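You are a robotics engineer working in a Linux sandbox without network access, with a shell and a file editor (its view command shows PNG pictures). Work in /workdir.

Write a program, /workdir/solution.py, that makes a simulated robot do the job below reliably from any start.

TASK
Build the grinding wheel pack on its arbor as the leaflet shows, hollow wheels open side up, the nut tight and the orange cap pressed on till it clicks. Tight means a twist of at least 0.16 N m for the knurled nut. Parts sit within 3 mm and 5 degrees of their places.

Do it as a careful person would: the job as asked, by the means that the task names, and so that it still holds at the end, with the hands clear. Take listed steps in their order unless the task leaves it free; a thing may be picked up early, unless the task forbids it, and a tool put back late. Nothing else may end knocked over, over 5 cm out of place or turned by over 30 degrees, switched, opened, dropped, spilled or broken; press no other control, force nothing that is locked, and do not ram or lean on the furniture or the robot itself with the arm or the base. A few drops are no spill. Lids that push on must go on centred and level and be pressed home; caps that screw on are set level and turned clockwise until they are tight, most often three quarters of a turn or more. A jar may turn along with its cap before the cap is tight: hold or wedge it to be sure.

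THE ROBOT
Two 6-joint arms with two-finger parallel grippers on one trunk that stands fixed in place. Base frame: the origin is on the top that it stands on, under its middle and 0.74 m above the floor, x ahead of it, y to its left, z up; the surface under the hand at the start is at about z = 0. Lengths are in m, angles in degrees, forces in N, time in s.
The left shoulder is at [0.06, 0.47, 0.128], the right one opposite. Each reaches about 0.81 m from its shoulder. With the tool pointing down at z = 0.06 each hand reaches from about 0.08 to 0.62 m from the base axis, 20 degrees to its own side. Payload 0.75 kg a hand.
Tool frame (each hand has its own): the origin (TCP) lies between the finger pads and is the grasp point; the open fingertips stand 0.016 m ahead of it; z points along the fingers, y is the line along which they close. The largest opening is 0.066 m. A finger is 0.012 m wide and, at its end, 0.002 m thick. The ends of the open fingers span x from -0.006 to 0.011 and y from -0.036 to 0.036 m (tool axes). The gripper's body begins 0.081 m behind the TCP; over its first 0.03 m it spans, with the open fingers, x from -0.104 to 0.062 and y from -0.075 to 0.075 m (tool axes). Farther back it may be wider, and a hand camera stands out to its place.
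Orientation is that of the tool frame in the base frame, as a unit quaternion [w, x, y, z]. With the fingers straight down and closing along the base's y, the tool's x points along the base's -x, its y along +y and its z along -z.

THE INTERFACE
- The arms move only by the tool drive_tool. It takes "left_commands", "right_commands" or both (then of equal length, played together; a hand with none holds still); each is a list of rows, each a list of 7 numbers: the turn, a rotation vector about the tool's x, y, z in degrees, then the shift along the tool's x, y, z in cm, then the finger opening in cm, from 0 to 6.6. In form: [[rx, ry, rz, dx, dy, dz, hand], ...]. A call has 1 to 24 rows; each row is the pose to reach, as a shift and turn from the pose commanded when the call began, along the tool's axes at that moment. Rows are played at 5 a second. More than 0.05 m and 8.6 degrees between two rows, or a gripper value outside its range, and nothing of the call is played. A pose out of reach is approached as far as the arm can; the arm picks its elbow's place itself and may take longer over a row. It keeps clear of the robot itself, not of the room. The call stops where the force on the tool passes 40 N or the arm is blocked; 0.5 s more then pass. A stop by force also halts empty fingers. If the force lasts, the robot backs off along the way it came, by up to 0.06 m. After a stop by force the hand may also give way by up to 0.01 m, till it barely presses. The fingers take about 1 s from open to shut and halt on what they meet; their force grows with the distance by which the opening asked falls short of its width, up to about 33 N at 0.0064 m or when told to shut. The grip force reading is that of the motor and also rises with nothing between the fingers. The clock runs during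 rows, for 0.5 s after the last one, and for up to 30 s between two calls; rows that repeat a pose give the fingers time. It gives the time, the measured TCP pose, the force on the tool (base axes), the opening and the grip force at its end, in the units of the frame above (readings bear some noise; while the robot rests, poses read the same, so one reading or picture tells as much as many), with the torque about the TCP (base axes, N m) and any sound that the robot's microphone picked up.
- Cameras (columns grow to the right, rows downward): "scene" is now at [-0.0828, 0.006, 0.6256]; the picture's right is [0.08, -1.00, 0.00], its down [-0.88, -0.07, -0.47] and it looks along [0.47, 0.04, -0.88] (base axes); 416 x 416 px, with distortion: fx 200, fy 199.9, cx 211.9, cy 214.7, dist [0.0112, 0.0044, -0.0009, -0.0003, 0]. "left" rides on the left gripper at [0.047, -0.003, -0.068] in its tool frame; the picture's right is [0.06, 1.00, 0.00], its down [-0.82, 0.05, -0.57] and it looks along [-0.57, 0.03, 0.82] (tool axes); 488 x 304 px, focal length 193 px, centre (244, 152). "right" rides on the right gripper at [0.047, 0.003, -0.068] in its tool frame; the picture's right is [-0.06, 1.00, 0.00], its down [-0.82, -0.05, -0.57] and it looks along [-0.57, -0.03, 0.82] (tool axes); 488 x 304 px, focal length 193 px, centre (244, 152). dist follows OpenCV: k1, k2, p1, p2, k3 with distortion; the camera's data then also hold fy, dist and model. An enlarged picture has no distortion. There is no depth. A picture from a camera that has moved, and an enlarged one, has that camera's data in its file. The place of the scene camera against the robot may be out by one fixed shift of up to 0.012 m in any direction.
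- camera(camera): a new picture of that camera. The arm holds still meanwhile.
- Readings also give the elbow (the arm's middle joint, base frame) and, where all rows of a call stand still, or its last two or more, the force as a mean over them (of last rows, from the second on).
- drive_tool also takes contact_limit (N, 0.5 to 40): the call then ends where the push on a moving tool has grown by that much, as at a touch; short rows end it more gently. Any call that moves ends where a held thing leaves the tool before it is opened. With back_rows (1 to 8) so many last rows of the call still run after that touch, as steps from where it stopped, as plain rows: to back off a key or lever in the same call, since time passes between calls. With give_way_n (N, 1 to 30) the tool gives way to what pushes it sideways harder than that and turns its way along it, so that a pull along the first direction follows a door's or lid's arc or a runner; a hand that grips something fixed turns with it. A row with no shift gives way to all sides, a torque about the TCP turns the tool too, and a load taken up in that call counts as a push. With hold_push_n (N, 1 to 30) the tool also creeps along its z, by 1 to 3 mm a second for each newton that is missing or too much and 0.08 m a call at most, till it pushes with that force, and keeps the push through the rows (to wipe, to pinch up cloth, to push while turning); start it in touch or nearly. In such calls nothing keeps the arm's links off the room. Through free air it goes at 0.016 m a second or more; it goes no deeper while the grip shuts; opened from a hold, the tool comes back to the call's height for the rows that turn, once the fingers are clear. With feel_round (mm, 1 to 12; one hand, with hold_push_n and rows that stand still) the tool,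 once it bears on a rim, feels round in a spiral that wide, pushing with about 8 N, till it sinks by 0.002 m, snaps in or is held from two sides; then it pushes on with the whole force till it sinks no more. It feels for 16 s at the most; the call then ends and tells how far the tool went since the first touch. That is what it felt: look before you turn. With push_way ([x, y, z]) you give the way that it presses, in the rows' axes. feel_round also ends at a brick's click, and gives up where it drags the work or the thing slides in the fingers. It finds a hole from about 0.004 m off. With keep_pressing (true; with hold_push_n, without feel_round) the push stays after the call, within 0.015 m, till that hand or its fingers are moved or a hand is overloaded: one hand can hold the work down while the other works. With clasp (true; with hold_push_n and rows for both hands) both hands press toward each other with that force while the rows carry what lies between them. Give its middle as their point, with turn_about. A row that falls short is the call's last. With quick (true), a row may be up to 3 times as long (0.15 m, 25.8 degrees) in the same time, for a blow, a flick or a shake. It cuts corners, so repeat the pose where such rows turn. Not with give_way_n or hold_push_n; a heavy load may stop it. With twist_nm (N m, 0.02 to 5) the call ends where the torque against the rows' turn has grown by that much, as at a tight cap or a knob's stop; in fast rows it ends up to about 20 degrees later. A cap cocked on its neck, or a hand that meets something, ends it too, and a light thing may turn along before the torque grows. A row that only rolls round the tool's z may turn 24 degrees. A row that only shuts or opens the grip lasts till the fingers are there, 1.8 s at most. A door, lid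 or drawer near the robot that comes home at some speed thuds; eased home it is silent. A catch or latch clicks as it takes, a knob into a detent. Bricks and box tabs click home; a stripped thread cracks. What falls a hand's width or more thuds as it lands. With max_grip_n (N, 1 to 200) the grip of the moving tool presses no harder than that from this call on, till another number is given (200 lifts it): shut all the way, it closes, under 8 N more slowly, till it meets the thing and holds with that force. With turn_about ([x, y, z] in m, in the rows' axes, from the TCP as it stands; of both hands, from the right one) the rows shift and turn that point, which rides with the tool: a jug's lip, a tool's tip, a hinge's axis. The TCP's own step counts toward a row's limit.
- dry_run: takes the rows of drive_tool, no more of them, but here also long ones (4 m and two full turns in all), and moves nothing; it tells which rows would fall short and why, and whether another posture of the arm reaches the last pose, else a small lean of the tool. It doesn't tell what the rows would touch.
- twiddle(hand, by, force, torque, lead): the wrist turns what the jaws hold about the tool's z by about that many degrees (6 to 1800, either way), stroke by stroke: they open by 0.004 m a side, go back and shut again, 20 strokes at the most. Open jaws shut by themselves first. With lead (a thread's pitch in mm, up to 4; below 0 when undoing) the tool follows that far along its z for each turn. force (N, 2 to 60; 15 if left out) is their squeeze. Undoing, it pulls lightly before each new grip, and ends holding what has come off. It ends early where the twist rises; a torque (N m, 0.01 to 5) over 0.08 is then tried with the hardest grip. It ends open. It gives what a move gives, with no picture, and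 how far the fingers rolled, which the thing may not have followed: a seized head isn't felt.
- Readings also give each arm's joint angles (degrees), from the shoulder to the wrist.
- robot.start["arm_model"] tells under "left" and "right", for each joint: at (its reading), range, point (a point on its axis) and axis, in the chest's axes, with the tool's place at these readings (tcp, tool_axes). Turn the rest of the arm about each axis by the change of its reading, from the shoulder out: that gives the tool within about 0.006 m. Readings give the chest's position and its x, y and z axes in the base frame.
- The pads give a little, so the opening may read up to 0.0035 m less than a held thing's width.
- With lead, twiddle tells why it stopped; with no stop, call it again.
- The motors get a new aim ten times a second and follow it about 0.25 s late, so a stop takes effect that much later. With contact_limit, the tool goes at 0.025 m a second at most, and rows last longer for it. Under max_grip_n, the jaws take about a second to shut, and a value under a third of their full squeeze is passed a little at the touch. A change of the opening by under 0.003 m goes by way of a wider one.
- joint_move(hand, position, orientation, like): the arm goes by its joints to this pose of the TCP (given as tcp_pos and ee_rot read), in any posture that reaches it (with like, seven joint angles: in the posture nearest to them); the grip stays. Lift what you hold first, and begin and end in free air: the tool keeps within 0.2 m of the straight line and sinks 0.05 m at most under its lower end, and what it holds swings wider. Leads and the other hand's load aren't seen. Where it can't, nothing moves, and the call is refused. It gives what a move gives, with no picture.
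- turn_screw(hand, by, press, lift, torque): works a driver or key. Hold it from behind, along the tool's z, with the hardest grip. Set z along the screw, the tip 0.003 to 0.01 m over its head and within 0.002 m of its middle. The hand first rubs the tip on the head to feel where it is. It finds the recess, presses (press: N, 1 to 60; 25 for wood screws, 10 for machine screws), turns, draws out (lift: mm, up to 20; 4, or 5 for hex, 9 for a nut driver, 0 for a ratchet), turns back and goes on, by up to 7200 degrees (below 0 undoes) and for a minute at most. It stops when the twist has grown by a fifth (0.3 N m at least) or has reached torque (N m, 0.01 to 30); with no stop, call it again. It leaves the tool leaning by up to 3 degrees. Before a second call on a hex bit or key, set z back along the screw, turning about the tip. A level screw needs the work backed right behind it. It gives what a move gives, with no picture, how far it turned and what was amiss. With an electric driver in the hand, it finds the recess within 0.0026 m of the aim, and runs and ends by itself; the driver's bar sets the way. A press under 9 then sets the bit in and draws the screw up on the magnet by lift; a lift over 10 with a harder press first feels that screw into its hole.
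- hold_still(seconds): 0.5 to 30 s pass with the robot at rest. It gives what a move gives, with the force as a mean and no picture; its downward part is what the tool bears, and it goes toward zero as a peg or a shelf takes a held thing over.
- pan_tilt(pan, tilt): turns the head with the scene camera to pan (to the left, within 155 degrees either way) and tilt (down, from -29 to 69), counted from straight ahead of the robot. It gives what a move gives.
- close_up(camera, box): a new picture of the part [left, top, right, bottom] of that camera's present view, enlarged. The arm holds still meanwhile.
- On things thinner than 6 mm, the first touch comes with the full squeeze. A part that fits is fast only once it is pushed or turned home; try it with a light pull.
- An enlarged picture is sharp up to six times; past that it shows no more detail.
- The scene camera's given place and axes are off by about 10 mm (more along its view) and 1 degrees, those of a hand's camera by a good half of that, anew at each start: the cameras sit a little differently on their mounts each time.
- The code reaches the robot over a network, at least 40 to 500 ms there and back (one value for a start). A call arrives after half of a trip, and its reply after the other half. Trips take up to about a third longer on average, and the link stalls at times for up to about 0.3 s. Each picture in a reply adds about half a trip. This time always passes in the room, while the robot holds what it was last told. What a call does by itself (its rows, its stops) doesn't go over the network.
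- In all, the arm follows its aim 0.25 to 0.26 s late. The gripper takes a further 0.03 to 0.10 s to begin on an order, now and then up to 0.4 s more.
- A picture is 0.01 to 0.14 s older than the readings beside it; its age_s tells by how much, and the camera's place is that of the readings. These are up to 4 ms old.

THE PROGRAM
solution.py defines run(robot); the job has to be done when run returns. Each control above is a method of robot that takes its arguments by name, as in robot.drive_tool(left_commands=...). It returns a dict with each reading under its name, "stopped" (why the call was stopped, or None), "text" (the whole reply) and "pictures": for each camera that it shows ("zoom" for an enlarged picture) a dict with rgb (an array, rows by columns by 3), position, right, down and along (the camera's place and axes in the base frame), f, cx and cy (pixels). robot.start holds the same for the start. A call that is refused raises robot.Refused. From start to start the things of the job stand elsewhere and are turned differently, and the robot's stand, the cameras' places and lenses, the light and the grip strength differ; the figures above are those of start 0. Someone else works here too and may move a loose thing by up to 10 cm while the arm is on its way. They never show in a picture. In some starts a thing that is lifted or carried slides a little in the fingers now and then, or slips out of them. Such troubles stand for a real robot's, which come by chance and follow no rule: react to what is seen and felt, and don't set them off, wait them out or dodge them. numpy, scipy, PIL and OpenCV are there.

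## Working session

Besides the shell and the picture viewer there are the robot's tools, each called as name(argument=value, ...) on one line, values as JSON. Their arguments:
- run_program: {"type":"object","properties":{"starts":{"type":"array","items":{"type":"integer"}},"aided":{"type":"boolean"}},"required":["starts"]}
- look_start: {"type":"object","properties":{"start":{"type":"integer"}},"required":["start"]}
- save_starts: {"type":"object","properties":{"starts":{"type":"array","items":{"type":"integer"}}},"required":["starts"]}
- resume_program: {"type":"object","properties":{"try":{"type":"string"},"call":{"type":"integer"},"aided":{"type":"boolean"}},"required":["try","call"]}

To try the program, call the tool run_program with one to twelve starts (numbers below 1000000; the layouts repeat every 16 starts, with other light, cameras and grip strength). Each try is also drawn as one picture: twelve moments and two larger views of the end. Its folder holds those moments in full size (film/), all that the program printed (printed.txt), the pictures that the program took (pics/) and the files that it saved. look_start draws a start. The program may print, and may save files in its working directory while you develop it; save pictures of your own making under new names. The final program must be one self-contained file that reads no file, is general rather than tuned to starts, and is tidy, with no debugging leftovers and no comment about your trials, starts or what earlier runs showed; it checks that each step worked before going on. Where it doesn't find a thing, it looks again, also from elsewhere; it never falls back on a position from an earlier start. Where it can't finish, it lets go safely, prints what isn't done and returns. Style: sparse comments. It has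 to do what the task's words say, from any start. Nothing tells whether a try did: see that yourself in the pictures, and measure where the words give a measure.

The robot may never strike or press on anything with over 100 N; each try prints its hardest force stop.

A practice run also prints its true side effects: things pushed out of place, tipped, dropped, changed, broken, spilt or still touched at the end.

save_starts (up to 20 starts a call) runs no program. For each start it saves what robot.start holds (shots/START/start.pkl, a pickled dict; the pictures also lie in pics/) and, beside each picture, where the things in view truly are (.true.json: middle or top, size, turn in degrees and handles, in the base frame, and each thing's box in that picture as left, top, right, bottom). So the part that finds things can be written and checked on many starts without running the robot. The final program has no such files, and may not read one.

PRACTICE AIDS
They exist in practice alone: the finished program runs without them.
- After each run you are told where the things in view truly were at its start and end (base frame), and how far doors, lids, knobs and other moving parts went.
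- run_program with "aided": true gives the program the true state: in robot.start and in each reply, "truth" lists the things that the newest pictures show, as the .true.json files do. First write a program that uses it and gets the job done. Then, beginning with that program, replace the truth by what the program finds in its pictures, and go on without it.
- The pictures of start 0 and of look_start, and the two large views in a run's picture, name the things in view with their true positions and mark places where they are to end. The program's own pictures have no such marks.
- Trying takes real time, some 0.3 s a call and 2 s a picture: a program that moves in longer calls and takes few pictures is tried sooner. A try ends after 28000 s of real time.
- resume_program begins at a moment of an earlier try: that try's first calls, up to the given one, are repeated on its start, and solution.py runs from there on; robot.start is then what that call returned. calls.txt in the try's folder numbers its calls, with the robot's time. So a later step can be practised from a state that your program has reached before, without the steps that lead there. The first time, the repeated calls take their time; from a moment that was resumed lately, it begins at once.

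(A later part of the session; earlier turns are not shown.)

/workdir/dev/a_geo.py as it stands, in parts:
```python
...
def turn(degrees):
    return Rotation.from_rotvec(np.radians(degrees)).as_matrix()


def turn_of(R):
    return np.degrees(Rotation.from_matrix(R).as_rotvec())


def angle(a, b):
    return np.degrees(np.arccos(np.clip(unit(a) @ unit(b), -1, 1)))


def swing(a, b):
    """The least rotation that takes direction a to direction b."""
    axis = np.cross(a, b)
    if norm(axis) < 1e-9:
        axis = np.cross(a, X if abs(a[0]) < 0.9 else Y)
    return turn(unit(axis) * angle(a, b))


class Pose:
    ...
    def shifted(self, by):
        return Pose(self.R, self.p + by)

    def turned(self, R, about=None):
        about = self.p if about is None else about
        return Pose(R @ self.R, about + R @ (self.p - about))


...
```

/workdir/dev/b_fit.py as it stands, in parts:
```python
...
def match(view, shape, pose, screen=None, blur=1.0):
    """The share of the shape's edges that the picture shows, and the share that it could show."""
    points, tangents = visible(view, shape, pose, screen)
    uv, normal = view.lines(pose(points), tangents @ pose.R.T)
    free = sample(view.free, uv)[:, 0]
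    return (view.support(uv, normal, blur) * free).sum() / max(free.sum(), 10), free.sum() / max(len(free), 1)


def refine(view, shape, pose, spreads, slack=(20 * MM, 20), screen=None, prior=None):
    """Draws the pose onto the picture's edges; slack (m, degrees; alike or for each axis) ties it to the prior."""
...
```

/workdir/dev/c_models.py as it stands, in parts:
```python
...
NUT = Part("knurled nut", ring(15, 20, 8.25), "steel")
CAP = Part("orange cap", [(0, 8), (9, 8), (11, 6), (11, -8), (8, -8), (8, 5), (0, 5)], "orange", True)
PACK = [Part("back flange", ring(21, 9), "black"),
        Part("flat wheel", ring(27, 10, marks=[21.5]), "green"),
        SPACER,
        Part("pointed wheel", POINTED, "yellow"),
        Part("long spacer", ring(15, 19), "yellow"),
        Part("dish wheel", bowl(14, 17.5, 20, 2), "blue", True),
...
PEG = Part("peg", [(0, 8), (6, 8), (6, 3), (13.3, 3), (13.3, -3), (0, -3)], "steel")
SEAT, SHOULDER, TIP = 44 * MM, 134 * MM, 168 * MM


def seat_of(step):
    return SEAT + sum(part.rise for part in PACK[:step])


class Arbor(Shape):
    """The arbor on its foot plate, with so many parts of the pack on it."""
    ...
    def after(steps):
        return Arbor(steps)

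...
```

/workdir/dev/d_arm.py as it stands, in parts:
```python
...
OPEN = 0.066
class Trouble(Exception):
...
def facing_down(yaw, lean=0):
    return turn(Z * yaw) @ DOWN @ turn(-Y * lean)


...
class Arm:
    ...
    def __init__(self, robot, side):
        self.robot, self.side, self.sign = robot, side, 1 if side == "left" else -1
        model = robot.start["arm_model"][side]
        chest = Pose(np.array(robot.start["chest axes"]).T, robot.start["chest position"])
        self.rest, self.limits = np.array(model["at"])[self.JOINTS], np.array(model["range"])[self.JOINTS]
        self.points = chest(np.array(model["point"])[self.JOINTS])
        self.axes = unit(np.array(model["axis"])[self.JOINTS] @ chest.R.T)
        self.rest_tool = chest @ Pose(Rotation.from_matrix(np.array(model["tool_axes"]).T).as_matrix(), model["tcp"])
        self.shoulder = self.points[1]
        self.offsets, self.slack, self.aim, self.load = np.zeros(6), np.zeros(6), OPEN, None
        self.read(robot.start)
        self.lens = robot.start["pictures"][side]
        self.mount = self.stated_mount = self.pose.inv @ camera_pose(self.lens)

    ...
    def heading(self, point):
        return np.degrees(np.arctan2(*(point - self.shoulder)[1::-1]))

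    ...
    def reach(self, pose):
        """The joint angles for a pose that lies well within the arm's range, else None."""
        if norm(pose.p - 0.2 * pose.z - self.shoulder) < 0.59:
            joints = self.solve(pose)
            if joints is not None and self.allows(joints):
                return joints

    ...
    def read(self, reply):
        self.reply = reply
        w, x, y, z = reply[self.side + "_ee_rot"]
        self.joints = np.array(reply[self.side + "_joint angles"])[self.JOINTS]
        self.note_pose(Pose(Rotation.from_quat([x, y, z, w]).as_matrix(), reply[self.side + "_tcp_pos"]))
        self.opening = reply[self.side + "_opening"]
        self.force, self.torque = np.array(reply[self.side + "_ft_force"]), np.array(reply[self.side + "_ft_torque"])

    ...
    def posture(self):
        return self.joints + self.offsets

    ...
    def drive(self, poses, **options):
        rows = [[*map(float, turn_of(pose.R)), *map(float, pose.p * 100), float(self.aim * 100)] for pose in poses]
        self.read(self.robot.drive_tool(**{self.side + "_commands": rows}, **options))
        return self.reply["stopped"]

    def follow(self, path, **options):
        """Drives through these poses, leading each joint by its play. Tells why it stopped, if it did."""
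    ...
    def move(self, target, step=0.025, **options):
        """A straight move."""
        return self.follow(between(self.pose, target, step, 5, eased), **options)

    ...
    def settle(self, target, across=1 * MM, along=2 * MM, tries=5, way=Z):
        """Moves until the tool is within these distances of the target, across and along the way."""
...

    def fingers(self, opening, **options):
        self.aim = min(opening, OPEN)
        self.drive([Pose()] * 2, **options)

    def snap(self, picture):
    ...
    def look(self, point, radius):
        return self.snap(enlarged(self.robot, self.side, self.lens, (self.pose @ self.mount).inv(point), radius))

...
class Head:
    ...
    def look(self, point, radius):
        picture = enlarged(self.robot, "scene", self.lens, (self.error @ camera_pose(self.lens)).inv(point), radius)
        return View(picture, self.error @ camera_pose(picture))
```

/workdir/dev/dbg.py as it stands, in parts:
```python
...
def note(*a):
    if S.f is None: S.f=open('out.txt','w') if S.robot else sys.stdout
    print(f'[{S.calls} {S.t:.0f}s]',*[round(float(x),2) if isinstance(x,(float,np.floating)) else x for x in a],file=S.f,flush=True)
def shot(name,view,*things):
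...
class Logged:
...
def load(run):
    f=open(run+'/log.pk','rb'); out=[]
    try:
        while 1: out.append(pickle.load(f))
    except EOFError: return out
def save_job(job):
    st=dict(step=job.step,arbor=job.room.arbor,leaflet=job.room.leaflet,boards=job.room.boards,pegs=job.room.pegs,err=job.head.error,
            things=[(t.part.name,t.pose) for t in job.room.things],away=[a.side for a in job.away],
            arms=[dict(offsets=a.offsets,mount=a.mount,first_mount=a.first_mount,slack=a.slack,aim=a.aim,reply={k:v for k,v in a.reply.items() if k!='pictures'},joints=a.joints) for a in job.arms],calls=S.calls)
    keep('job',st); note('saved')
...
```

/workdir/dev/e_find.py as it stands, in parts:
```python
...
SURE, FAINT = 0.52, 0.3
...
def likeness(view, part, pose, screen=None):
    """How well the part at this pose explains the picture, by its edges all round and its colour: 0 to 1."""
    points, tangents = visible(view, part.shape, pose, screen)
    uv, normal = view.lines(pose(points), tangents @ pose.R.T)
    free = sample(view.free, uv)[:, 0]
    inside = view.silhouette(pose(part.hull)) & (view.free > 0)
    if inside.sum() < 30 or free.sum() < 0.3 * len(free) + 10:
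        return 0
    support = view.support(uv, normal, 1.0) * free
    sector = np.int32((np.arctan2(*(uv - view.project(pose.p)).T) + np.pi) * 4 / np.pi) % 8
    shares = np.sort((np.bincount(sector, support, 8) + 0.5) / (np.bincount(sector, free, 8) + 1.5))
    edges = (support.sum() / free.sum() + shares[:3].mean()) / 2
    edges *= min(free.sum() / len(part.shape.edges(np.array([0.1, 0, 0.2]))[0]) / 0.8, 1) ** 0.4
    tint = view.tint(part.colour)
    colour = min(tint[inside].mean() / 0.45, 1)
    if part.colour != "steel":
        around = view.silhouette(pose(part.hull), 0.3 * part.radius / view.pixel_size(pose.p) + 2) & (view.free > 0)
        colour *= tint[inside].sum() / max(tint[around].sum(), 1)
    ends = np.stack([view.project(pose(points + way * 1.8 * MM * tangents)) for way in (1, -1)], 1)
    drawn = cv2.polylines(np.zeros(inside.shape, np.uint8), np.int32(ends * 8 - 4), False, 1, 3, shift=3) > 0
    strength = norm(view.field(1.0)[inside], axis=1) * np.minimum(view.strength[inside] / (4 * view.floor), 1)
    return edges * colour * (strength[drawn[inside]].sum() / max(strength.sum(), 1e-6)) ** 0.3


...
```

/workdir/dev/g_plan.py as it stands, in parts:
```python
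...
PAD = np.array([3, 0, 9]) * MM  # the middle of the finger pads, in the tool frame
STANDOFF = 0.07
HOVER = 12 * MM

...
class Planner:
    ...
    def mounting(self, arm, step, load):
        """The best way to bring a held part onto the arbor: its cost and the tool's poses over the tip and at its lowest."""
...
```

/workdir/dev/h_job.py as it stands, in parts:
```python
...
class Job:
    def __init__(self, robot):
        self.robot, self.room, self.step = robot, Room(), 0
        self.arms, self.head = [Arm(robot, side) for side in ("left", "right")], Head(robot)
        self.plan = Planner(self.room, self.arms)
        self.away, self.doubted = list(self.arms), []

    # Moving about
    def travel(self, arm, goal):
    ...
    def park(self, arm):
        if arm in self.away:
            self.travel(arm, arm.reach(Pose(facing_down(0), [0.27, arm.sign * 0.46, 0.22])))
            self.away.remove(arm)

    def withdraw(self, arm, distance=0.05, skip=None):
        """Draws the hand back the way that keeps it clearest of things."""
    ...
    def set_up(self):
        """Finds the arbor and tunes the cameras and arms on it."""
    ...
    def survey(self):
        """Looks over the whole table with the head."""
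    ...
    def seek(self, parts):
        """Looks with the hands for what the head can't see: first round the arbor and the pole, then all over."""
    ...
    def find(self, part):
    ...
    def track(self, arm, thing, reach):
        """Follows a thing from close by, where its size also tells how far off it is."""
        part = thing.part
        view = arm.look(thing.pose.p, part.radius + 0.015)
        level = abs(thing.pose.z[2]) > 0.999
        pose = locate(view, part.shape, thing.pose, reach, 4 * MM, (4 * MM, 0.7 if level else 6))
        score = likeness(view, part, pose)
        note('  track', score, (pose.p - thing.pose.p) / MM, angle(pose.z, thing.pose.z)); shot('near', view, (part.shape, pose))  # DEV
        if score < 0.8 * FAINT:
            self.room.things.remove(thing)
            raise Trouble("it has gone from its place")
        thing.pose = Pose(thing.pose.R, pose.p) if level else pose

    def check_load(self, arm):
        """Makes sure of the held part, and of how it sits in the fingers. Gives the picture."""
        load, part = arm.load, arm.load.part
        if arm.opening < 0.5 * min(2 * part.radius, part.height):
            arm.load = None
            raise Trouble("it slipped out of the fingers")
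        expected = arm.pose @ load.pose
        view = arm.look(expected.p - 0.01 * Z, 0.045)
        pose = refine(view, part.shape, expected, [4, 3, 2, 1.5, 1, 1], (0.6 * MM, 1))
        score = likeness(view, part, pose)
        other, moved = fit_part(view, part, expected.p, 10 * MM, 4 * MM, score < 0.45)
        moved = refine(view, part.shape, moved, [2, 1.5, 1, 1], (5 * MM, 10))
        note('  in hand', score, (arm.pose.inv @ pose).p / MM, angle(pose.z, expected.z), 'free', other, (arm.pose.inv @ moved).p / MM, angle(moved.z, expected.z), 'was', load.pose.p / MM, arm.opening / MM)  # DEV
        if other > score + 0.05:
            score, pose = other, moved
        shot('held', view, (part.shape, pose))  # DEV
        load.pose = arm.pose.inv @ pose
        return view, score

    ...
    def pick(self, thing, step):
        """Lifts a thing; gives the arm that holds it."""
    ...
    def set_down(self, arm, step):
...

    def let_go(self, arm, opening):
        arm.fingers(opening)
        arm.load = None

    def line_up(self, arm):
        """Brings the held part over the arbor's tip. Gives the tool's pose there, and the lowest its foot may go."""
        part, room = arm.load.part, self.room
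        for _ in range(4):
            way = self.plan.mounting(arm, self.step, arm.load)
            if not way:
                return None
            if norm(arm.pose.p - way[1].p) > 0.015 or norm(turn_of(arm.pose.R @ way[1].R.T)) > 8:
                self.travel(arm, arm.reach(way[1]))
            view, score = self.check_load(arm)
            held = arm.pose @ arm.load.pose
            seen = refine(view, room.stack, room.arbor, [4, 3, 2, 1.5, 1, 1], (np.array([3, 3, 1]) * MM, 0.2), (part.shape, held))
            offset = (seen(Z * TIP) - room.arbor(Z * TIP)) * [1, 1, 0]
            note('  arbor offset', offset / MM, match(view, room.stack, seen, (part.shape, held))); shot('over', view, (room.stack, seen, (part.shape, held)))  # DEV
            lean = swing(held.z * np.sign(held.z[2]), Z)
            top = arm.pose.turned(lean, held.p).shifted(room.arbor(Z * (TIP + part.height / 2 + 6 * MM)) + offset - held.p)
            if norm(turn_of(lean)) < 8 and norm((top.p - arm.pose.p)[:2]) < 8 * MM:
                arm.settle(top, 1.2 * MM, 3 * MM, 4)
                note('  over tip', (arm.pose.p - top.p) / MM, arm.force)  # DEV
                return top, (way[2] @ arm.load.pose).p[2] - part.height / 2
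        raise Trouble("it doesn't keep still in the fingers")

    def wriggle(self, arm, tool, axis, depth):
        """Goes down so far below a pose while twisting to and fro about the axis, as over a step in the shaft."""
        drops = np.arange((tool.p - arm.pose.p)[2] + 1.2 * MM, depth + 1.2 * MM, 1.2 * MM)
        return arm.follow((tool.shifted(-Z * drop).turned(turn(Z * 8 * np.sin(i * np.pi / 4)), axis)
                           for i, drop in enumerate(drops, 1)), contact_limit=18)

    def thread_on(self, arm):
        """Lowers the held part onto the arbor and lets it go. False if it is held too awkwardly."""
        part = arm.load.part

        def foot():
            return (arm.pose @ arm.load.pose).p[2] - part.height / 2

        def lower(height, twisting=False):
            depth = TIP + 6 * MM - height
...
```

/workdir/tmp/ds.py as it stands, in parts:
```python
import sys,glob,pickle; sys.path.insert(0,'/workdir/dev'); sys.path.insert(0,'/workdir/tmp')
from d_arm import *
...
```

View /workdir/tmp/m.png

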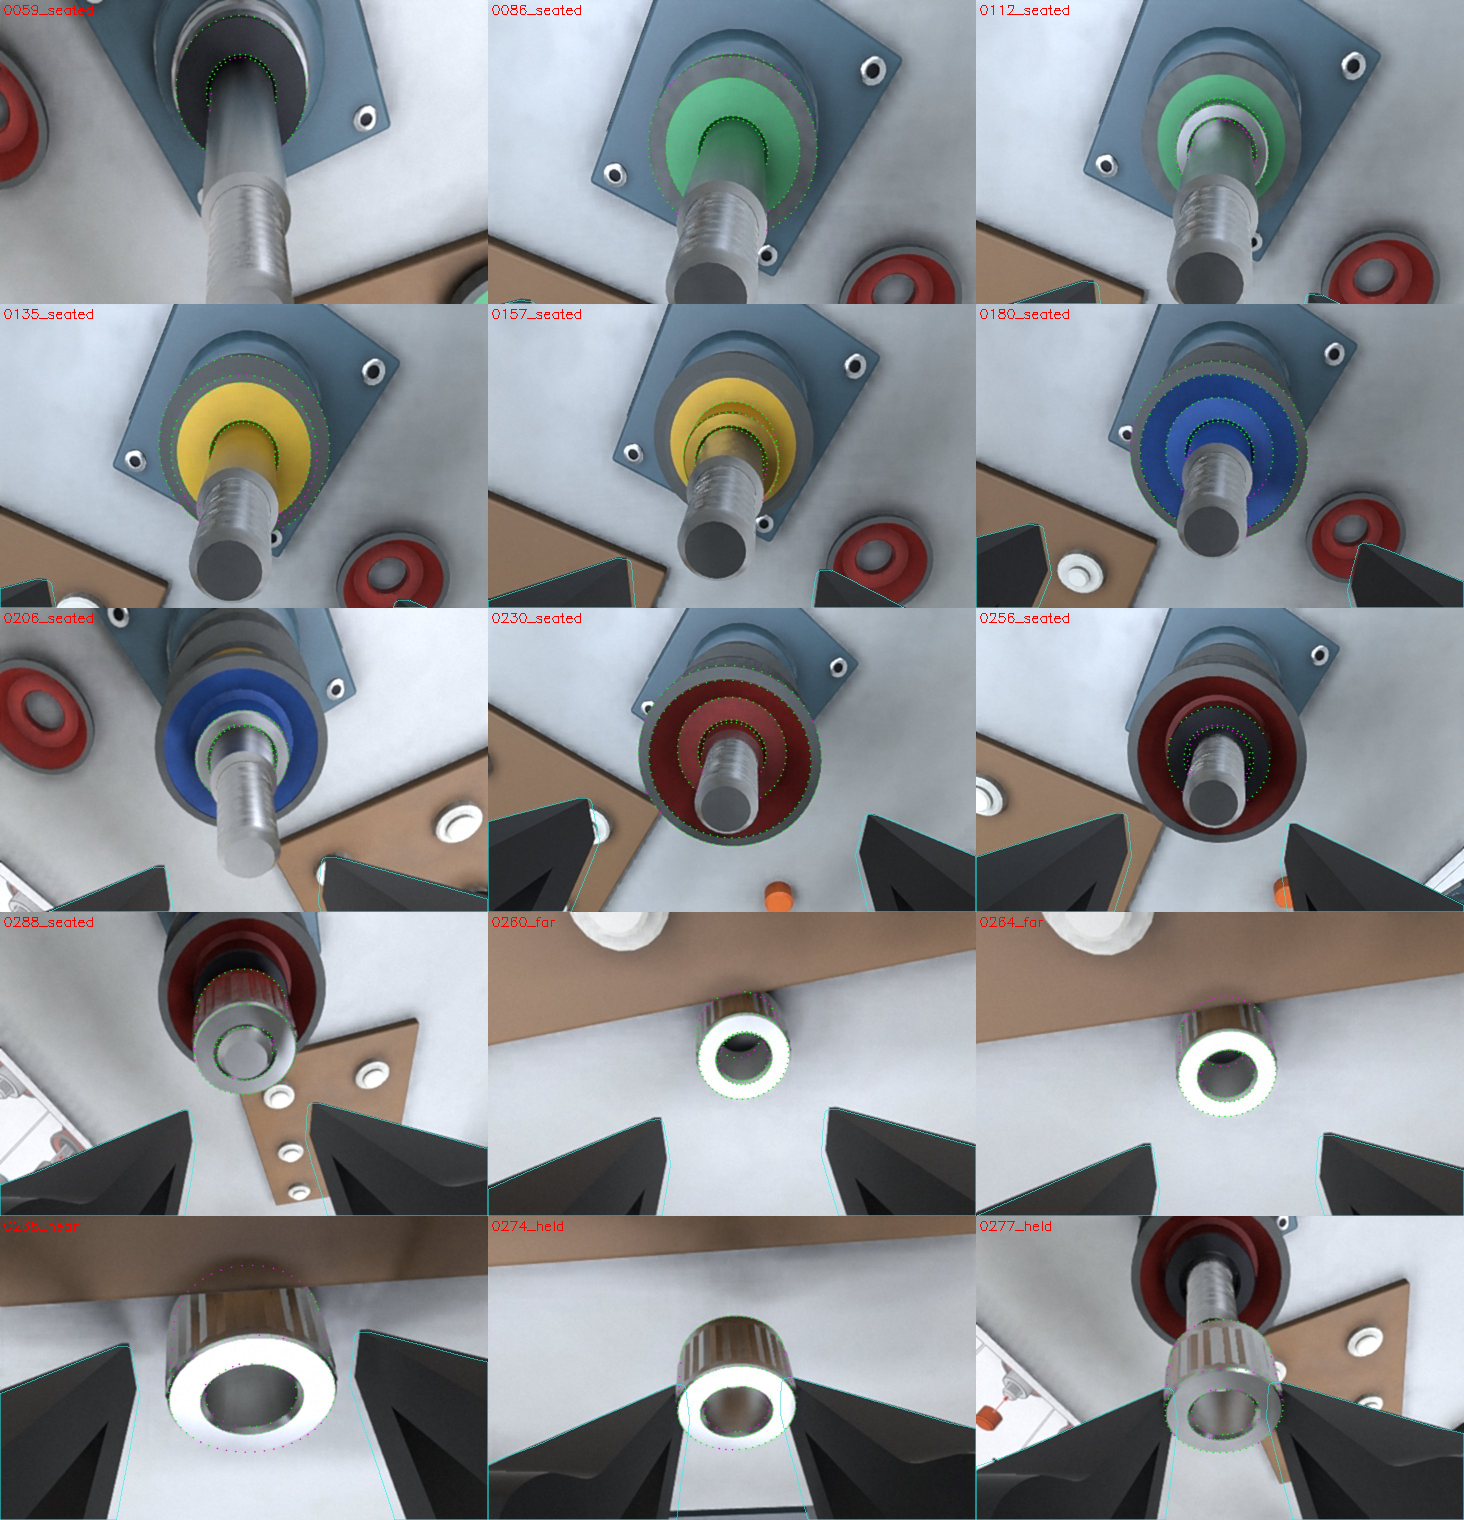

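```bash
cd /workdir; python3 - <<'E'
s=open('dev/e_find.py').read()
s=s.replace('''    if part.colour != "steel":
        around''','''    if part.colour != "steel" and not screen:
        around''')
open('dev/e_find.py','w').write(s)

s=open('dev/c_models.py').read()
s=s.replace('''SEAT, SHOULDER, TIP = 44 * MM, 134 * MM, 168 * MM


def seat_of(step):
    return SEAT + sum(part.rise for part in PACK[:step])
''','''SEAT, SHOULDER, TIP = 44 * MM, 134 * MM, 168 * MM
THREAD = 10 * MM  # how far the nut screws down from where it comes to rest


def seat_of(step):
    """The height of a part's foot in the finished pack."""
    return TIP - 7.5 * MM if PACK[step] is CAP else SEAT + sum(part.rise for part in PACK[:step])
''')
open('dev/c_models.py','w').write(s)

s=open('dev/d_arm.py').read()
s=s.replace('''        self.offsets, self.slack, self.aim, self.load = np.zeros(6), np.zeros(6), OPEN, None
''','''        self.offsets, self.slack, self.aim, self.load, self.sounds = np.zeros(6), np.zeros(6), OPEN, None, ""
''')
s=s.replace('''        self.reply = reply
''','''        self.reply = reply
        self.sounds += str(reply.get("heard") or "")
        if reply.get("heard"): note('   heard', reply["heard"])  # DEV
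''')
s=s.replace('''    def fingers(self, opening, **options):
        self.aim = min(opening, OPEN)
        self.drive([Pose()] * 2, **options)
''','''    def nudge(self, by):
        return self.drive([Pose(p=by @ self.pose.R)])

    def ease(self):
        """Takes back a downward push, so that the hand won't spring on when it lets go."""
        for _ in range(6):
            if self.force[2] > 4:
                self.nudge(Z * min(self.force[2], 20) * MM)

    def roll(self, degrees, **options):
        steps = np.linspace(0, degrees, int(abs(degrees) / 23.5) + 2)[1:]
        return self.drive([Pose(turn(Z * step)) for step in steps], **options)

    def fingers(self, opening):
        self.aim = min(opening, OPEN)
        self.drive([Pose()] * 2)
''')
open('dev/d_arm.py','w').write(s)

s=open('dev/h_job.py').read()
s=s.replace('''        score = likeness(view, part, pose)
        note('  track', score, (pose.p''','''        score = likeness(view, part, pose)
        note('  track', score, match(view, part.shape, pose)[0], (pose.p''')
s=s[:s.index("    def let_go(self")]+'''    def let_go(self, arm, opening):
        arm.ease()
        arm.fingers(opening)
        arm.load = None

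    # Work at the arbor

    def line_up(self, arm):
        """Brings the held part over the arbor's tip. Gives the tool's pose with the part's foot at the tip's
        height, and the lowest that the foot may go; None if the part is held too awkwardly."""
        part, room = arm.load.part, self.room
        for _ in range(4):
            way = self.plan.mounting(arm, self.step, arm.load)
            if not way:
                return None
            if norm(arm.pose.p - way[1].p) > 0.015 or norm(turn_of(arm.pose.R @ way[1].R.T)) > 8:
                self.travel(arm, arm.reach(way[1]))
            view, score = self.check_load(arm)
            held = arm.pose @ arm.load.pose
            seen = refine(view, room.stack, room.arbor, [4, 3, 2, 1.5, 1, 1], (2 * MM, 0.2), (part.shape, held))
            note('  arbor offset', (seen(Z * TIP) - room.arbor(Z * TIP)) / MM, match(view, room.stack, seen, (part.shape, held))[0]); shot('over', view, (room.stack, seen, (part.shape, held)))  # DEV
            lean = swing(held.z * np.sign(held.z[2]), Z)
            top = arm.pose.turned(lean, held.p).shifted(seen(Z * (TIP + part.height / 2)) - held.p)
            if norm(turn_of(lean)) < 8 and norm((top.p - arm.pose.p)[:2]) < 8 * MM:
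                arm.settle(top.shifted(7 * MM * Z), 1.2 * MM, 3 * MM, 4)
                note('  over tip', (arm.pose.p - top.p) / MM, arm.force)  # DEV
                return top, (way[2] @ arm.load.pose).p[2] - part.height / 2
        raise Trouble("it doesn't keep still in the fingers")

    def wriggle(self, arm, goal, axis):
        """Goes down to a pose while twisting to and fro about the axis, as over a step in the shaft."""
        heights = np.arange(0, (arm.pose.p - goal.p)[2] - 0.6 * MM, 1.2 * MM)[::-1]
        return arm.follow((goal.shifted(Z * height).turned(turn(Z * 8 * np.sin(i * np.pi / 4)), axis)
                           for i, height in enumerate(heights, 1)), contact_limit=18)

    def thread_on(self, arm, top, lowest):
        """Lowers the held part onto the arbor and lets it go. False if it doesn't go over the tip."""
        part = arm.load.part

        def foot():
            return TIP + (arm.pose.p - top.p)[2]

        def lower(height, twisting=False):
            goal = top.shifted(Z * (max(height, lowest) - TIP))
            for _ in range(3):
                if (arm.pose.p - goal.p)[2] > 2.5 * MM and arm.opening > part.radius and arm.force[2] < 16:
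                    if twisting:
                        self.wriggle(arm, goal, (top @ arm.load.pose).p)
                    else:
                        arm.move(goal, 0.008, contact_limit=18)
                    note('  lowered', twisting, max(height, lowest) / MM, foot() / MM, (arm.pose.p - top.p)[:2] / MM, arm.force, arm.opening / MM)  # DEV

        lower(TIP - 14 * MM, part in (NUT, CAP))
        if arm.opening < part.radius:
            raise Trouble("it slipped out of the fingers")
        if foot() > TIP - (3.5 if part is CAP else 6) * MM:
            arm.ease()
            arm.move(top.shifted(HOVER * Z))
            return False
        if part is CAP:
            self.press_cap(arm)
        elif part is NUT:
            lower(seat_of(self.step) + THREAD, True)
        else:
            lower(SHOULDER + 6 * MM)
            lower(SHOULDER - 14 * MM, True)
            if foot() < SHOULDER - 7 * MM:
                lower(lowest)
        self.let_go(arm, 2 * part.radius + 5 * MM)
        self.leave_arbor(arm)
        return True

    def press_cap(self, arm):
        arm.sounds, start = arm.sounds[:0] if False else arm.sounds, arm.pose.p
        for _ in range(25):
            self.clicked = self.clicked or "snap" in arm.sounds
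            if self.clicked or arm.force[2] > 26 or norm(arm.pose.p - start) > 10 * MM or arm.nudge(-3 * MM * Z):
                break
            note('   press', (arm.pose.p - self.room.arbor.p) / MM, arm.force)  # DEV
        self.clicked = self.clicked or "snap" in arm.sounds

    def leave_arbor(self, arm):
        arm.move(arm.pose.shifted(Z * max(TIP + 0.03 - arm.pose.p[2], 0.015)))

    def over_arbor(self, opening, roll=0):
        """Brings the nearer hand over the arbor, as upright as it can stand there."""
        arbor = self.room.arbor
        arm = min(self.arms, key=lambda arm: norm(arm.shoulder - arbor.p))
        poses = (Pose(facing_down(arm.heading(arbor.p), lean) @ turn(Z * roll), arbor(Z * (TIP + 0.032))) for lean in range(0, 30, 4))
        postures = (arm.reach(pose) for pose in poses)
        self.travel(arm, next((joints for joints in postures if joints is not None), None))
        arm.fingers(opening)
        return arm, facing_down(arm.heading(arbor.p)) @ turn(Z * roll)

    def on_arbor(self, arm, step=None):
        """How well the part of this step shows on the arbor, and the place of its foot."""
        part, room = PACK[self.step], self.room
        seat = seat_of(self.step) + part.height / 2
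        view = arm.look(room.arbor(Z * seat), 0.05)
        screen = room.stack, room.arbor
        heights = sorted(np.arange(seat - 3 * MM, TIP + part.height / 2 + 2 * MM, 1.5 * MM),
                         key=lambda height: -match(view, part.shape, Pose(p=room.arbor(Z * height)), screen, 2)[0])
        fits = [refine(view, part.shape, Pose(p=room.arbor(Z * height)), [3, 2, 1.5, 1, 1], (np.array([1, 1, 5]) * MM, 1), screen)
                for height in heights[:4] + [seat]]
        score, pose = max(((likeness(view, part, pose, screen), pose) for pose in fits), key=lambda fit: fit[0])
        note('  on arbor', score, (pose.p - room.arbor(Z * seat)) / MM, angle(pose.z, Z), 'at seat', likeness(view, part, fits[-1], screen)); shot('seated', view, (part.shape, pose, screen))  # DEV
        return score, pose.p - Z * part.height / 2

    def fit_on(self):
        """Gets the part of this step onto the arbor."""
        part = PACK[self.step]
        if self.lost:
            self.lost = False
            if self.on_arbor(self.over_arbor(OPEN)[0])[0] > FAINT:
                return
        for _ in range(4):
            arm = self.pick(self.find(part), self.step)
            arm.sounds = ""
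            for _ in range(4):
                place = self.line_up(arm)
                if not place:
                    break
                if self.thread_on(arm, *place):
                    return
            self.set_down(arm, self.step)
        raise Trouble("it can't be got over the arbor's tip")

    def seat(self):
        """Makes sure that the part has slid right down; where it hangs, the fingertips help it on."""
        part = PACK[self.step]
        rest = seat_of(self.step) + THREAD * (part is NUT)
        arm = next((arm for arm in self.away if norm((arm.pose.p - self.room.arbor.p)[:2]) < 0.03), None)
        for _ in range(3):
            score, foot = self.on_arbor(arm or self.over_arbor(OPEN)[0])
            if score > 0.6 * FAINT and foot[2] < rest + 2.5 * MM:
                return
            if score > 0.6 * FAINT:
                arm, R = self.over_arbor(0.023)
                tips = max(rest + part.rise - 3 * MM, foot[2] + part.rise - 15 * MM, TIP - 0.08)
                goal = Pose(R, self.room.arbor(Z * tips) - R @ FINGERTIPS)
                arm.settle(goal.shifted(Z * (TIP + 4 * MM - tips)))
                arm.move(goal.shifted(Z * (foot[2] + part.rise + 5 * MM - tips)), 0.008, contact_limit=18)
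                self.wriggle(arm, goal, self.room.arbor.p)
                note('  helped on', (arm.pose.p - goal.p) / MM, arm.force)  # DEV
                arm.ease()
                self.leave_arbor(arm)
            arm = None
        raise Trouble("it isn't seen to sit in its place")

    def screw_down(self):
        """Turns the nut down stroke by stroke, and then in small steps until the twist shows it to be tight."""
        arm, R = self.over_arbor(0.04, -150)
        seat, idle, wanted = seat_of(self.step), [], 0.27
        for _ in range(20):
            score, foot = self.on_arbor(arm)
            if score < 0.6 * FAINT or not seat - 3 * MM < foot[2] < seat + THREAD + 4 * MM:
                foot = self.room.arbor(Z * (seat + THREAD / 2))
            grip = Pose(R, foot + Z * (NUT.height + 1 * MM))
            arm.settle(grip, 1.2 * MM, 2 * MM, 3)
            arm.roll(5)
            idle.append(arm.torque[2])
            arm.fingers(0)
            start, twist = arm.posture[5], 0
            if abs(arm.opening + 1.5 * MM - 2 * NUT.radius) > 4 * MM:
                arm.fingers(0.04)
                raise Trouble("the fingers don't get hold of it")
            if arm.roll(250, twist_nm=0.1):
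                for _ in range(14):
                    if twist < wanted and not arm.roll(4):
                        twist = max(twist, arm.torque[2] - np.median(idle))
                        note('   twist', arm.posture[5], arm.torque[2] * 10, np.median(idle) * 10)  # DEV
            else:
                idle.append(arm.torque[2])
            note('  stroke', start, arm.posture[5], np.array(idle[-2:]) * 10, arm.force)  # DEV
            self.let_go(arm, 0.04)
            if twist >= wanted:
                self.leave_arbor(arm)
                score, foot = self.on_arbor(arm)
                if abs(foot[2] - seat) > 3 * MM:
                    raise Trouble("it is tight but stands too high")
                return
            wanted = max(wanted - 0.04 * (twist > 0.12), 0.2)
            arm.roll(-abs(arm.posture[5] - start) - 5)
        raise Trouble("it doesn't get tight")

    def click_cap(self):
        """Presses on the cap with shut fingers, unless it has clicked already."""
        if not self.clicked:
            arm, R = self.over_arbor(0.008)
            score, foot = self.on_arbor(arm)
            above = Pose(R, self.room.arbor(Z * (max(foot[2], seat_of(self.step)) + CAP.height + 3 * MM)) - R @ FINGERTIPS)
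            arm.sounds = ""
            arm.settle(above)
            self.press_cap(arm)
            arm.ease()
            self.leave_arbor(arm)
            if not self.clicked:
                raise Trouble("it doesn't click")
        self.seat()

    # The whole job

    def make_safe(self):
        """Leaves both hands empty and clear of things."""
        for arm in self.arms:
            if arm.load:
                arm.fingers(0)
                if arm.opening > 5 * MM:
                    self.set_down(arm, self.step)
                else:
                    arm.load, self.lost = None, True
            if arm in self.away:
                arm.ease()
                arm.fingers(max(arm.aim, arm.opening + 5 * MM))
                self.withdraw(arm)

    def persist(self, action, tries):
        for left in range(tries - 1, -1, -1):
            try:
                return action()
            except Trouble as trouble:
                note('TROUBLE', trouble)  # DEV
                if not left:
                    raise
            self.persist(self.make_safe, 2) if action != self.make_safe else None
            if action == self.fit_on:
                self.survey()

    def build(self, last=len(PACK)):
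        while self.step < last:
            part = PACK[self.step]
            note('STEP', self.step, part.name)  # DEV
            self.room.stack = Arbor.after(self.step)
            self.persist(self.fit_on, 8)
            self.persist(self.click_cap if part is CAP else self.seat, 2)
            if part is NUT:
                self.persist(self.screw_down, 2)
            self.step += 1
        self.room.stack = Arbor.after(self.step)
        for arm in self.arms:
            self.park(arm)
'''
s=s.replace("        self.away, self.doubted = list(self.arms), []\n","        self.away, self.doubted, self.lost, self.clicked = list(self.arms), [], False, False\n")
s=s.replace('''        arm.sounds, start = arm.sounds[:0] if False else arm.sounds, arm.pose.p
''','''        start = arm.pose.p
''')
s=s.replace('''            arm.load = None
            raise Trouble("it slipped out of the fingers")
        expected''','''            raise Trouble("it slipped out of the fingers")
        expected''')
s=s.replace("def on_arbor(self, arm, step=None)","def on_arbor(self, arm)")
open('dev/h_job.py','w').write(s)
s=open('dev/g_plan.py').read()
s=s.replace("STANDOFF = 0.07\n","FINGERTIPS = np.array([3.5, 0, 16]) * MM\nSTANDOFF = 0.07\n")
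open('dev/g_plan.py','w').write(s)
E
cat > solution.py <<'E'
import sys; sys.path.insert(0,'/workdir/dev')
from h_job import *
from dbg import Logged, save_job
import traceback
def run(robot):
    job=Job(Logged(robot))
    try:
        job.set_up(); job.seek(PACK); job.build(); print('done')
    except Exception as e:
        note(traceback.format_exc()); print('FAILED',job.step,repr(e))
    save_job(job)
E
cat > tmp/sum.sh <<'E'
#!/bin/bash
# brief of runs
for r in "$@"; do echo "== $r"; grep -e TROUBLE -e heard -e Error -e helped -e "set down" -e "stopped" -e STEP $r/out.txt | awk '/STEP/{s=$0;next}{if(s!=""){print s;s=""};print}' | cut -c1-130 | head -${N:-25}; tail -1 $r/out.txt; done
E
chmod +x tmp/sum.sh
```

```text
(no output)
```

run_program(starts=[0,1,2,3])

```text
start 0: the program ran to its end; ended at 269 s after 182 calls; force stops 0; side effects: none; picture: runs/021_start0/film.png
truly, at the start (base frame, m): back flange middle [0.315, -0.136, 0.023], turned -93.0 degrees; flat grinding wheel middle [0.182, 0.151, 0.023], turned -109.0 degrees; short spacer middle [0.31, 0.276, 0.023], turned -109.0 degrees; pointed grinding wheel middle [0.284, 0.2, 0.023], turned -109.0 degrees; long spacer middle [0.337, -0.01, 0.01], turned -91.0 degrees; dish grinding wheel middle [0.207, 0.38, 0.007], turned 31.0 degrees; short spacer middle [0.391, -0.22, 0.023], turned -93.0 degrees; cup grinding wheel middle [0.138, -0.193, 0.01], turned 29.0 degrees; clamp collar middle [0.208, 0.226, 0.023], turned -109.0 degrees; knurled nut middle [0.178, -0.316, 0.01], turned 24.0 degrees; thread cap middle [0.274, -0.097, 0.013], turned -17.0 degrees; peg board middle [0.246, 0.213, 0.012], turned -109.0 degrees; peg board middle [0.351, -0.218, 0.012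], turned -93.0 degrees; wheel pack leaflet middle [0.575, -0.007, 0.133], turned -97.0 degrees
truly, at the end (base frame, m): back flange middle [0.267, -0.01, 0.049], turned -38.0 degrees; flat grinding wheel middle [0.267, -0.01, 0.058], turned -70.0 degrees; short spacer middle [0.267, -0.01, 0.068], turned -132.0 degrees; pointed grinding wheel middle [0.268, -0.01, 0.135], turned -170.0 degrees; long spacer middle [0.337, -0.01, 0.01], turned -91.0 degrees; dish grinding wheel middle [0.207, 0.38, 0.007], turned 31.0 degrees; short spacer middle [0.391, -0.22, 0.023], turned -93.0 degrees; cup grinding wheel middle [0.138, -0.193, 0.01], turned 29.0 degrees; clamp collar middle [0.208, 0.227, 0.023], turned -109.0 degrees; knurled nut middle [0.178, -0.316, 0.01], turned 24.0 degrees; thread cap middle [0.274, -0.097, 0.013], turned -17.0 degrees; peg board middle [0.351, -0.218, 0.012], turned -93.0 degrees; peg board middle [0.246, 0.214, 0.012], turned -109.0 degrees; wheel pack leaflet middle [0.575, -0.007, 0.133], turned -97.0 degrees; shipping label middle [0.425, 0.755, 0.075], turned -90.0 degrees; label feeder middle [0.451, 0.755, 0.038], turned -90.0 degrees
FAILED 3 Trouble("it isn't seen to sit in its place")

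start 1: the program ran to its end; ended at 670 s after 468 calls; force stops 0; side effects: none; picture: runs/021_start1/film.png
truly, at the start (base frame, m): back flange middle [0.17, -0.161, 0.023], turned -93.0 degrees; flat grinding wheel middle [0.166, 0.153, 0.023], turned -98.0 degrees; short spacer middle [0.266, 0.301, 0.023], turned -98.0 degrees; pointed grinding wheel middle [0.256, 0.221, 0.023], turned -98.0 degrees; long spacer middle [0.103, 0.0, 0.01], turned -140.0 degrees; dish grinding wheel middle [0.203, 0.364, 0.012], turned 51.0 degrees; short spacer middle [0.245, -0.246, 0.023], turned -93.0 degrees; cup grinding wheel middle [0.293, -0.068, 0.01], turned -162.0 degrees; clamp collar middle [0.177, 0.232, 0.023], turned -98.0 degrees; knurled nut middle [0.05, -0.142, 0.01], turned 34.0 degrees; thread cap middle [0.237, -0.294, 0.018], turned -137.0 degrees; peg board middle [0.205, -0.243, 0.012], turned -93.0 degrees; shipping label middle [0.325, 0.755, 0.075], turned -90.0 degrees; wheel pack leaflet middle [0.472, 0.046, 0.133], turned -96.0 degrees; label feeder middle [0.351, 0.755, 0.038], turned -90.0 degrees; peg board middle [0.216, 0.227, 0.012], turned -98.0 degrees
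truly, at the end (base frame, m): flat grinding wheel middle [0.167, -0.01, 0.058], turned -104.0 degrees; short spacer middle [0.167, -0.01, 0.068], turned -126.0 degrees; pointed grinding wheel middle [0.167, -0.01, 0.078], turned -88.0 degrees; dish grinding wheel middle [0.167, -0.01, 0.109], turned -111.0 degrees; cup grinding wheel middle [0.167, -0.01, 0.13], turned -130.0 degrees; clamp collar middle [0.167, -0.01, 0.133], turned -80.0 degrees; knurled nut middle [0.167, -0.01, 0.148], turned -69.0 degrees; thread cap middle [0.167, -0.01, 0.169], turned -100.0 degrees; peg board middle [0.205, -0.243, 0.012], turned -93.0 degrees; peg board middle [0.216, 0.227, 0.012], turned -98.0 degrees; shipping label middle [0.325, 0.755, 0.075], turned -90.0 degrees; label feeder middle [0.351, 0.755, 0.038], turned -90.0 degrees
done

start 2: the program ran to its end; ended at 621 s after 406 calls; force stops 0; side effects: none; picture: runs/021_start2/film.png
truly, at the start (base frame, m): back flange middle [0.071, -0.119, 0.023], turned -105.0 degrees; flat grinding wheel middle [0.104, 0.141, 0.023], turned -111.0 degrees; short spacer middle [0.237, 0.261, 0.023], turned -111.0 degrees; pointed grinding wheel middle [0.208, 0.187, 0.023], turned -111.0 degrees; long spacer middle [0.176, 0.312, 0.023], turned -57.0 degrees; dish grinding wheel middle [-0.006, 0.257, 0.007], turned 54.0 degrees; short spacer middle [0.128, -0.217, 0.023], turned -105.0 degrees; cup grinding wheel middle [0.26, -0.236, 0.01], turned -51.0 degrees; clamp collar middle [0.133, 0.216, 0.023], turned -111.0 degrees; knurled nut middle [0.174, -0.158, 0.02], turned 111.0 degrees; thread cap middle [0.062, -0.28, 0.018], turned 15.0 degrees; wheel pack leaflet middle [0.442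, 0.013, 0.133], turned -85.0 degrees; peg board middle [0.171, 0.201, 0.012], turned -111.0 degrees; peg board middle [0.09, -0.207, 0.012], turned -105.0 degrees
truly, at the end (base frame, m): flat grinding wheel middle [0.117, -0.01, 0.058], turned -45.0 degrees; short spacer middle [0.117, -0.01, 0.068], turned -56.0 degrees; pointed grinding wheel middle [0.117, -0.01, 0.078], turned 175.0 degrees; dish grinding wheel middle [0.117, -0.01, 0.109], turned 74.0 degrees; cup grinding wheel middle [0.117, -0.01, 0.13], turned 8.0 degrees; clamp collar middle [0.117, -0.01, 0.133], turned -52.0 degrees; knurled nut middle [0.117, -0.01, 0.148], turned 96.0 degrees; thread cap middle [0.117, -0.01, 0.169], turned -23.0 degrees; shipping label middle [0.275, 0.755, 0.075], turned -90.0 degrees; label feeder middle [0.301, 0.755, 0.038], turned -90.0 degrees; peg board middle [0.17, 0.202, 0.012], turned -111.0 degrees; peg board middle [0.09, -0.207, 0.012], turned -105.0 degrees; work shorts middle [-0.011, -0.752, 0.032], its own corners (two of the hem, then the upper outer ends) [[-0.055, -0.744, 0.001], [-0.045, -0.857, 0.001], [0.064, -0.866, 0.006], [0.085, -0.745, 0.002]], the middle of its top edge [0.022, -0.827, 0.001], 19% lying open
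done

start 3: the program ran to its end; ended at 630 s after 457 calls; force stops 0; side effects: none; picture: runs/021_start3/film.png
truly, at the start (base frame, m): back flange middle [0.101, -0.147, 0.023], turned -90.0 degrees; flat grinding wheel middle [0.087, 0.105, 0.023], turned -90.0 degrees; short spacer middle [0.167, 0.265, 0.023], turned -90.0 degrees; pointed grinding wheel middle [0.167, 0.185, 0.023], turned -90.0 degrees; long spacer middle [0.234, 0.262, 0.01], turned -76.0 degrees; dish grinding wheel middle [-0.012, 0.198, 0.007], turned 107.0 degrees; short spacer middle [0.181, -0.228, 0.023], turned -90.0 degrees; cup grinding wheel middle [-0.003, -0.205, 0.01], turned -8.0 degrees; clamp collar middle [0.087, 0.185, 0.023], turned -90.0 degrees; knurled nut middle [0.258, -0.129, 0.01], turned -9.0 degrees; thread cap middle [0.161, -0.336, 0.018], turned -21.0 degrees; wheel pack leaflet middle [0.425, -0.127, 0.133], turned -95.0 degrees; peg board middle [0.127, 0.185, 0.012], turned -90.0 degrees; peg board middle [0.141, -0.228, 0.012], turned -90.0 degrees
truly, at the end (base frame, m): flat grinding wheel middle [0.117, -0.01, 0.058], turned -165.0 degrees; short spacer middle [0.117, -0.01, 0.115], turned -116.0 degrees; pointed grinding wheel middle [0.117, -0.01, 0.078], turned -94.0 degrees; long spacer middle [0.117, -0.01, 0.093], turned -111.0 degrees; dish grinding wheel middle [0.117, -0.01, 0.109], turned 134.0 degrees; cup grinding wheel middle [0.117, -0.01, 0.13], turned -16.0 degrees; clamp collar middle [0.117, -0.01, 0.133], turned -48.0 degrees; knurled nut middle [0.117, -0.01, 0.148], turned 24.0 degrees; thread cap middle [0.117, -0.01, 0.169], turned 35.0 degrees; peg board middle [0.141, -0.228, 0.012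], turned -90.0 degrees; peg board middle [0.127, 0.186, 0.012], turned -90.0 degrees; wheel pack leaflet middle [0.425, -0.127, 0.133], turned -95.0 degrees; work shorts middle [-0.011, -0.752, 0.032], its own corners (two of the hem, then the upper outer ends) [[-0.055, -0.744, 0.001], [-0.045, -0.857, 0.001], [0.064, -0.866, 0.006], [0.085, -0.745, 0.002]], the middle of its top edge [0.022, -0.827, 0.001], 19% lying open
done
```

```bash
cd /workdir; tmp/sum.sh runs/021*; sed -n '/STEP 3/,$p' runs/021_start0/out.txt | grep -v settle | cut -c1-160 | head -40;  grep -h -e twist -e stroke -e press runs/021_start[12]/out.txt | cut -c1-100
```

```text
== runs/021_start0
[90 146s] STEP 2 short spacer
[93 156s] TROUBLE the fingers can't get at it
[138 210s] STEP 3 pointed wheel
[161 245s]    stopped stopped in row 5 (left hand): the force on the tool changed by as much as was asked; the c
[173 262s] TROUBLE it isn't seen to sit in its place
[182 269s] TROUBLE it isn't seen to sit in its place
[182 269s] saved
== runs/021_start1
[130 192s] STEP 4 long spacer
[134 212s] TROUBLE the fingers can't get at it
[202 330s] STEP 6 short spacer
[205 339s] TROUBLE the fingers can't get at it
[223 357s] TROUBLE the fingers can't get at it
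[241 376s] TROUBLE the fingers can't get at it
[440 632s] STEP 10 orange cap
[463 663s]    heard snap
[468 670s] saved
== runs/021_start2
[255 398s] STEP 9 knurled nut
[275 434s]    stopped stopped in row 16 (right hand): the force on the tool changed by as much as was asked; the
[379 582s] STEP 10 orange cap
[401 613s]    heard snap
[406 620s] saved
== runs/021_start3
[88 137s] STEP 2 short spacer
[92 146s] TROUBLE the fingers can't get at it
[112 170s] TROUBLE the fingers can't get at it
[231 327s] STEP 6 short spacer
[235 335s] TROUBLE the fingers can't get at it
[434 596s] STEP 10 orange cap
[452 622s]    heard snap
[457 630s] saved
[138 210s] STEP 3 pointed wheel
[138 210s]   grasp 6.02 left lean 6.81 7.5 [ 51.8   6.6 123.   -4.1  44.4  34.4]
[140 217s]   inspect pointed wheel 0.44 rival 0.13 [-6.  -0.5  3.7] 5.18
[140 217s]   grasp 3.18 left lean 7.45 7.5 [ 53.8   5.8 123.5  -6.6  45.1  43.1]
[142 219s]   track 0.64 0.7 [ 0.2 -0.5 -1.7] 0.16
[146 222s]   track 0.64 0.72 [-0.3 -0.   0.1] 0.19
[147 223s]   at grip [-0.2  0.4  0.3] [ 0.8 -1.1  2.9]
[148 225s]   shut 54.6 [ 3.3 -0.6  8.3]
[151 227s]   in hand 0.61 [3.3 0.1 8.3] 0.14 free 0.61 [3.2 0.1 8.3] 0.24 was [ 3.3 -0.   8.3] 54.6
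[153 230s]   in hand 0.59 [3.3 0.1 8.2] 0.16 free 0.6 [3.2 0.1 8.4] 0.08 was [3.3 0.1 8.3] 54.6
[153 230s]   arbor offset [-0.2  0.4  0.4] 0.65
[156 233s]   over tip [ 0.4 -0.2  7.4] [-4.8 10.3 -4.6]
[157 235s]   lowered False 154.0 153.16 [1.1 0.3] [  4.7 -10.5   1.7] 54.6
[158 237s]   lowered False 140.0 139.13 [-1.3  0.2] [ 0.8 -3.   1.7] 54.6
[159 240s]   lowered True 120.0 125.5 [ 0.2 -1.7] [ 1.6 -0.8  7.3] 53.5
[160 243s]   lowered True 120.0 119.92 [ 0.8 -0.8] [ 0.7 -2.4  7.1] 50.1
[161 245s]    stopped stopped in row 5 (left hand): the force on the tool changed by as much as was asked; the c
[161 245s]   lowered False 91.03 113.9 [ 1.9 -2.1] [-0.5  0.7  0.7] 47.0
[162 246s]   lowered False 91.03 113.8 [ 1.8 -2.3] [-3.   4.6 16.3] 47.0
[166 250s]   on arbor 0.13 [ 0.2 -0.2 56.8] 0.2 at seat 0.01
[170 259s]   on arbor 0.17 [ 0.5  0.5 57.5] 0.33 at seat 0.01
[173 262s]   on arbor 0.15 [ 0.6  0.5 57.9] 0.34 at seat 0.02
[173 262s] TROUBLE it isn't seen to sit in its place
[176 264s]   on arbor 0.12 [ 0.5  0.6 59.5] 0.17 at seat 0.02
[179 267s]   on arbor 0.15 [ 0.6  0.3 57.4] 0.4 at seat 0.02
[182 269s]   on arbor 0.14 [ 0.5  0.4 57.5] 0.39 at seat 0.02
[182 269s] TROUBLE it isn't seen to sit in its place
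[182 269s] Traceback (most recent call last):
  File "solution.py", line 8, in run
    job.set_up(); job.seek(PACK); job.build(); print('done')
                                  ~~~~~~~~~^^
  File "/workdir/dev/h_job.py", line 491, in build
    self.persist(self.click_cap if part is CAP else self.seat, 2)
    ~~~~~~~~~~~~^^^^^^^^^^^^^^^^^^^^^^^^^^^^^^^^^^^^^^^^^^^^^^^^^
  File "/workdir/dev/h_job.py", line 476, in persist
    return action()
  File "/workdir/dev/h_job.py", line 404, in seat
    raise Trouble("it isn't seen to sit in its place")
d_arm.Trouble: it isn't seen to sit in its place

[370 543s]   stroke -145.04 104.67 [0.8 0.8] [ 2.1  3.7 -0.5]
[378 553s]   stroke -145.31 103.9 [0.9 0.7] [2.8 7.9 1.2]
[386 564s]   stroke -145.2 104.42 [1.  0.7] [ 3.4  8.5 -1. ]
[394 574s]   stroke -145.0 104.41 [0.9 0.9] [ 3.3 11.3  1.4]
[402 584s]   stroke -144.95 104.3 [0.3 1.2] [3.  7.4 0.4]
[410 595s]   stroke -145.4 104.11 [0.2 0.8] [ 0.6 -0.2 -5.3]
[419 606s]   stroke -144.89 104.63 [0.9 1.2] [ 3.3  7.5 -0.6]
[427 616s]   stroke -145.26 104.09 [0.3 1. ] [ 1.9  0.5 -0.1]
[437 630s]    twist 71.03 3.6 0.8
[437 630s]   stroke -144.64 71.03 [1.  0.8] [ 1.   0.5 -0.5]
[459 660s]    press [  1.2   0.2 178.9] [2.  8.3 5.9]
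[460 661s]    press [  1.3   0.3 178.8] [0.7 4.8 8.8]
[461 661s]    press [  1.3   0.2 178.7] [ 1.   3.6 10.8]
[462 662s]    press [  1.4   0.1 178.7] [ 0.2  2.9 11.4]
[463 663s]    press [  1.3  -0.4 178.2] [-0.8  1.2 13.3]
[292 462s]   stroke -144.73 104.57 [0.3 0.9] [1.9 6.9 7.5]
[301 475s]   stroke -145.35 104.28 [1.1 0.7] [-1.1 -3.7  0.1]
[309 486s]   stroke -145.07 104.04 [1.  0.2] [-1.  -5.1  0. ]
[318 500s]   stroke -144.88 104.56 [0.8 0.7] [-1.8 -6.2  0.8]
[327 512s]   stroke -145.28 104.15 [0.8 1.1] [-0.9 -6.1  0.3]
[336 524s]   stroke -144.93 104.77 [0.6 0.3] [-1.1 -9.6  0.4]
[345 538s]   stroke -145.15 104.55 [1.  0.9] [ 0.2 -6.3  1.7]
[354 551s]   stroke -145.33 104.27 [0.9 1.1] [ -3.  -13.   -0.3]
[363 565s]   stroke -144.84 104.84 [0.4 1.2] [-0.3 -1.   2.9]
[373 577s]    twist -101.54 2.3 0.9
[374 578s]    twist -97.8 2.7 0.9
[375 579s]    twist -93.56 3.2 0.9
[376 580s]    twist -90.0 4.2 0.9
[376 580s]   stroke -145.23 -90.0 [1.2 1.5] [ 2.1 -6.  -0.2]
[399 612s]    press [ -0.6   3.  181.1] [-0.1  1.2  6.1]
[400 612s]    press [ -0.6   3.  181. ] [ 0.2  3.6 10. ]
[401 613s]    press [ -0.8   2.5 180.1] [ 0.   3.  12.8]
```

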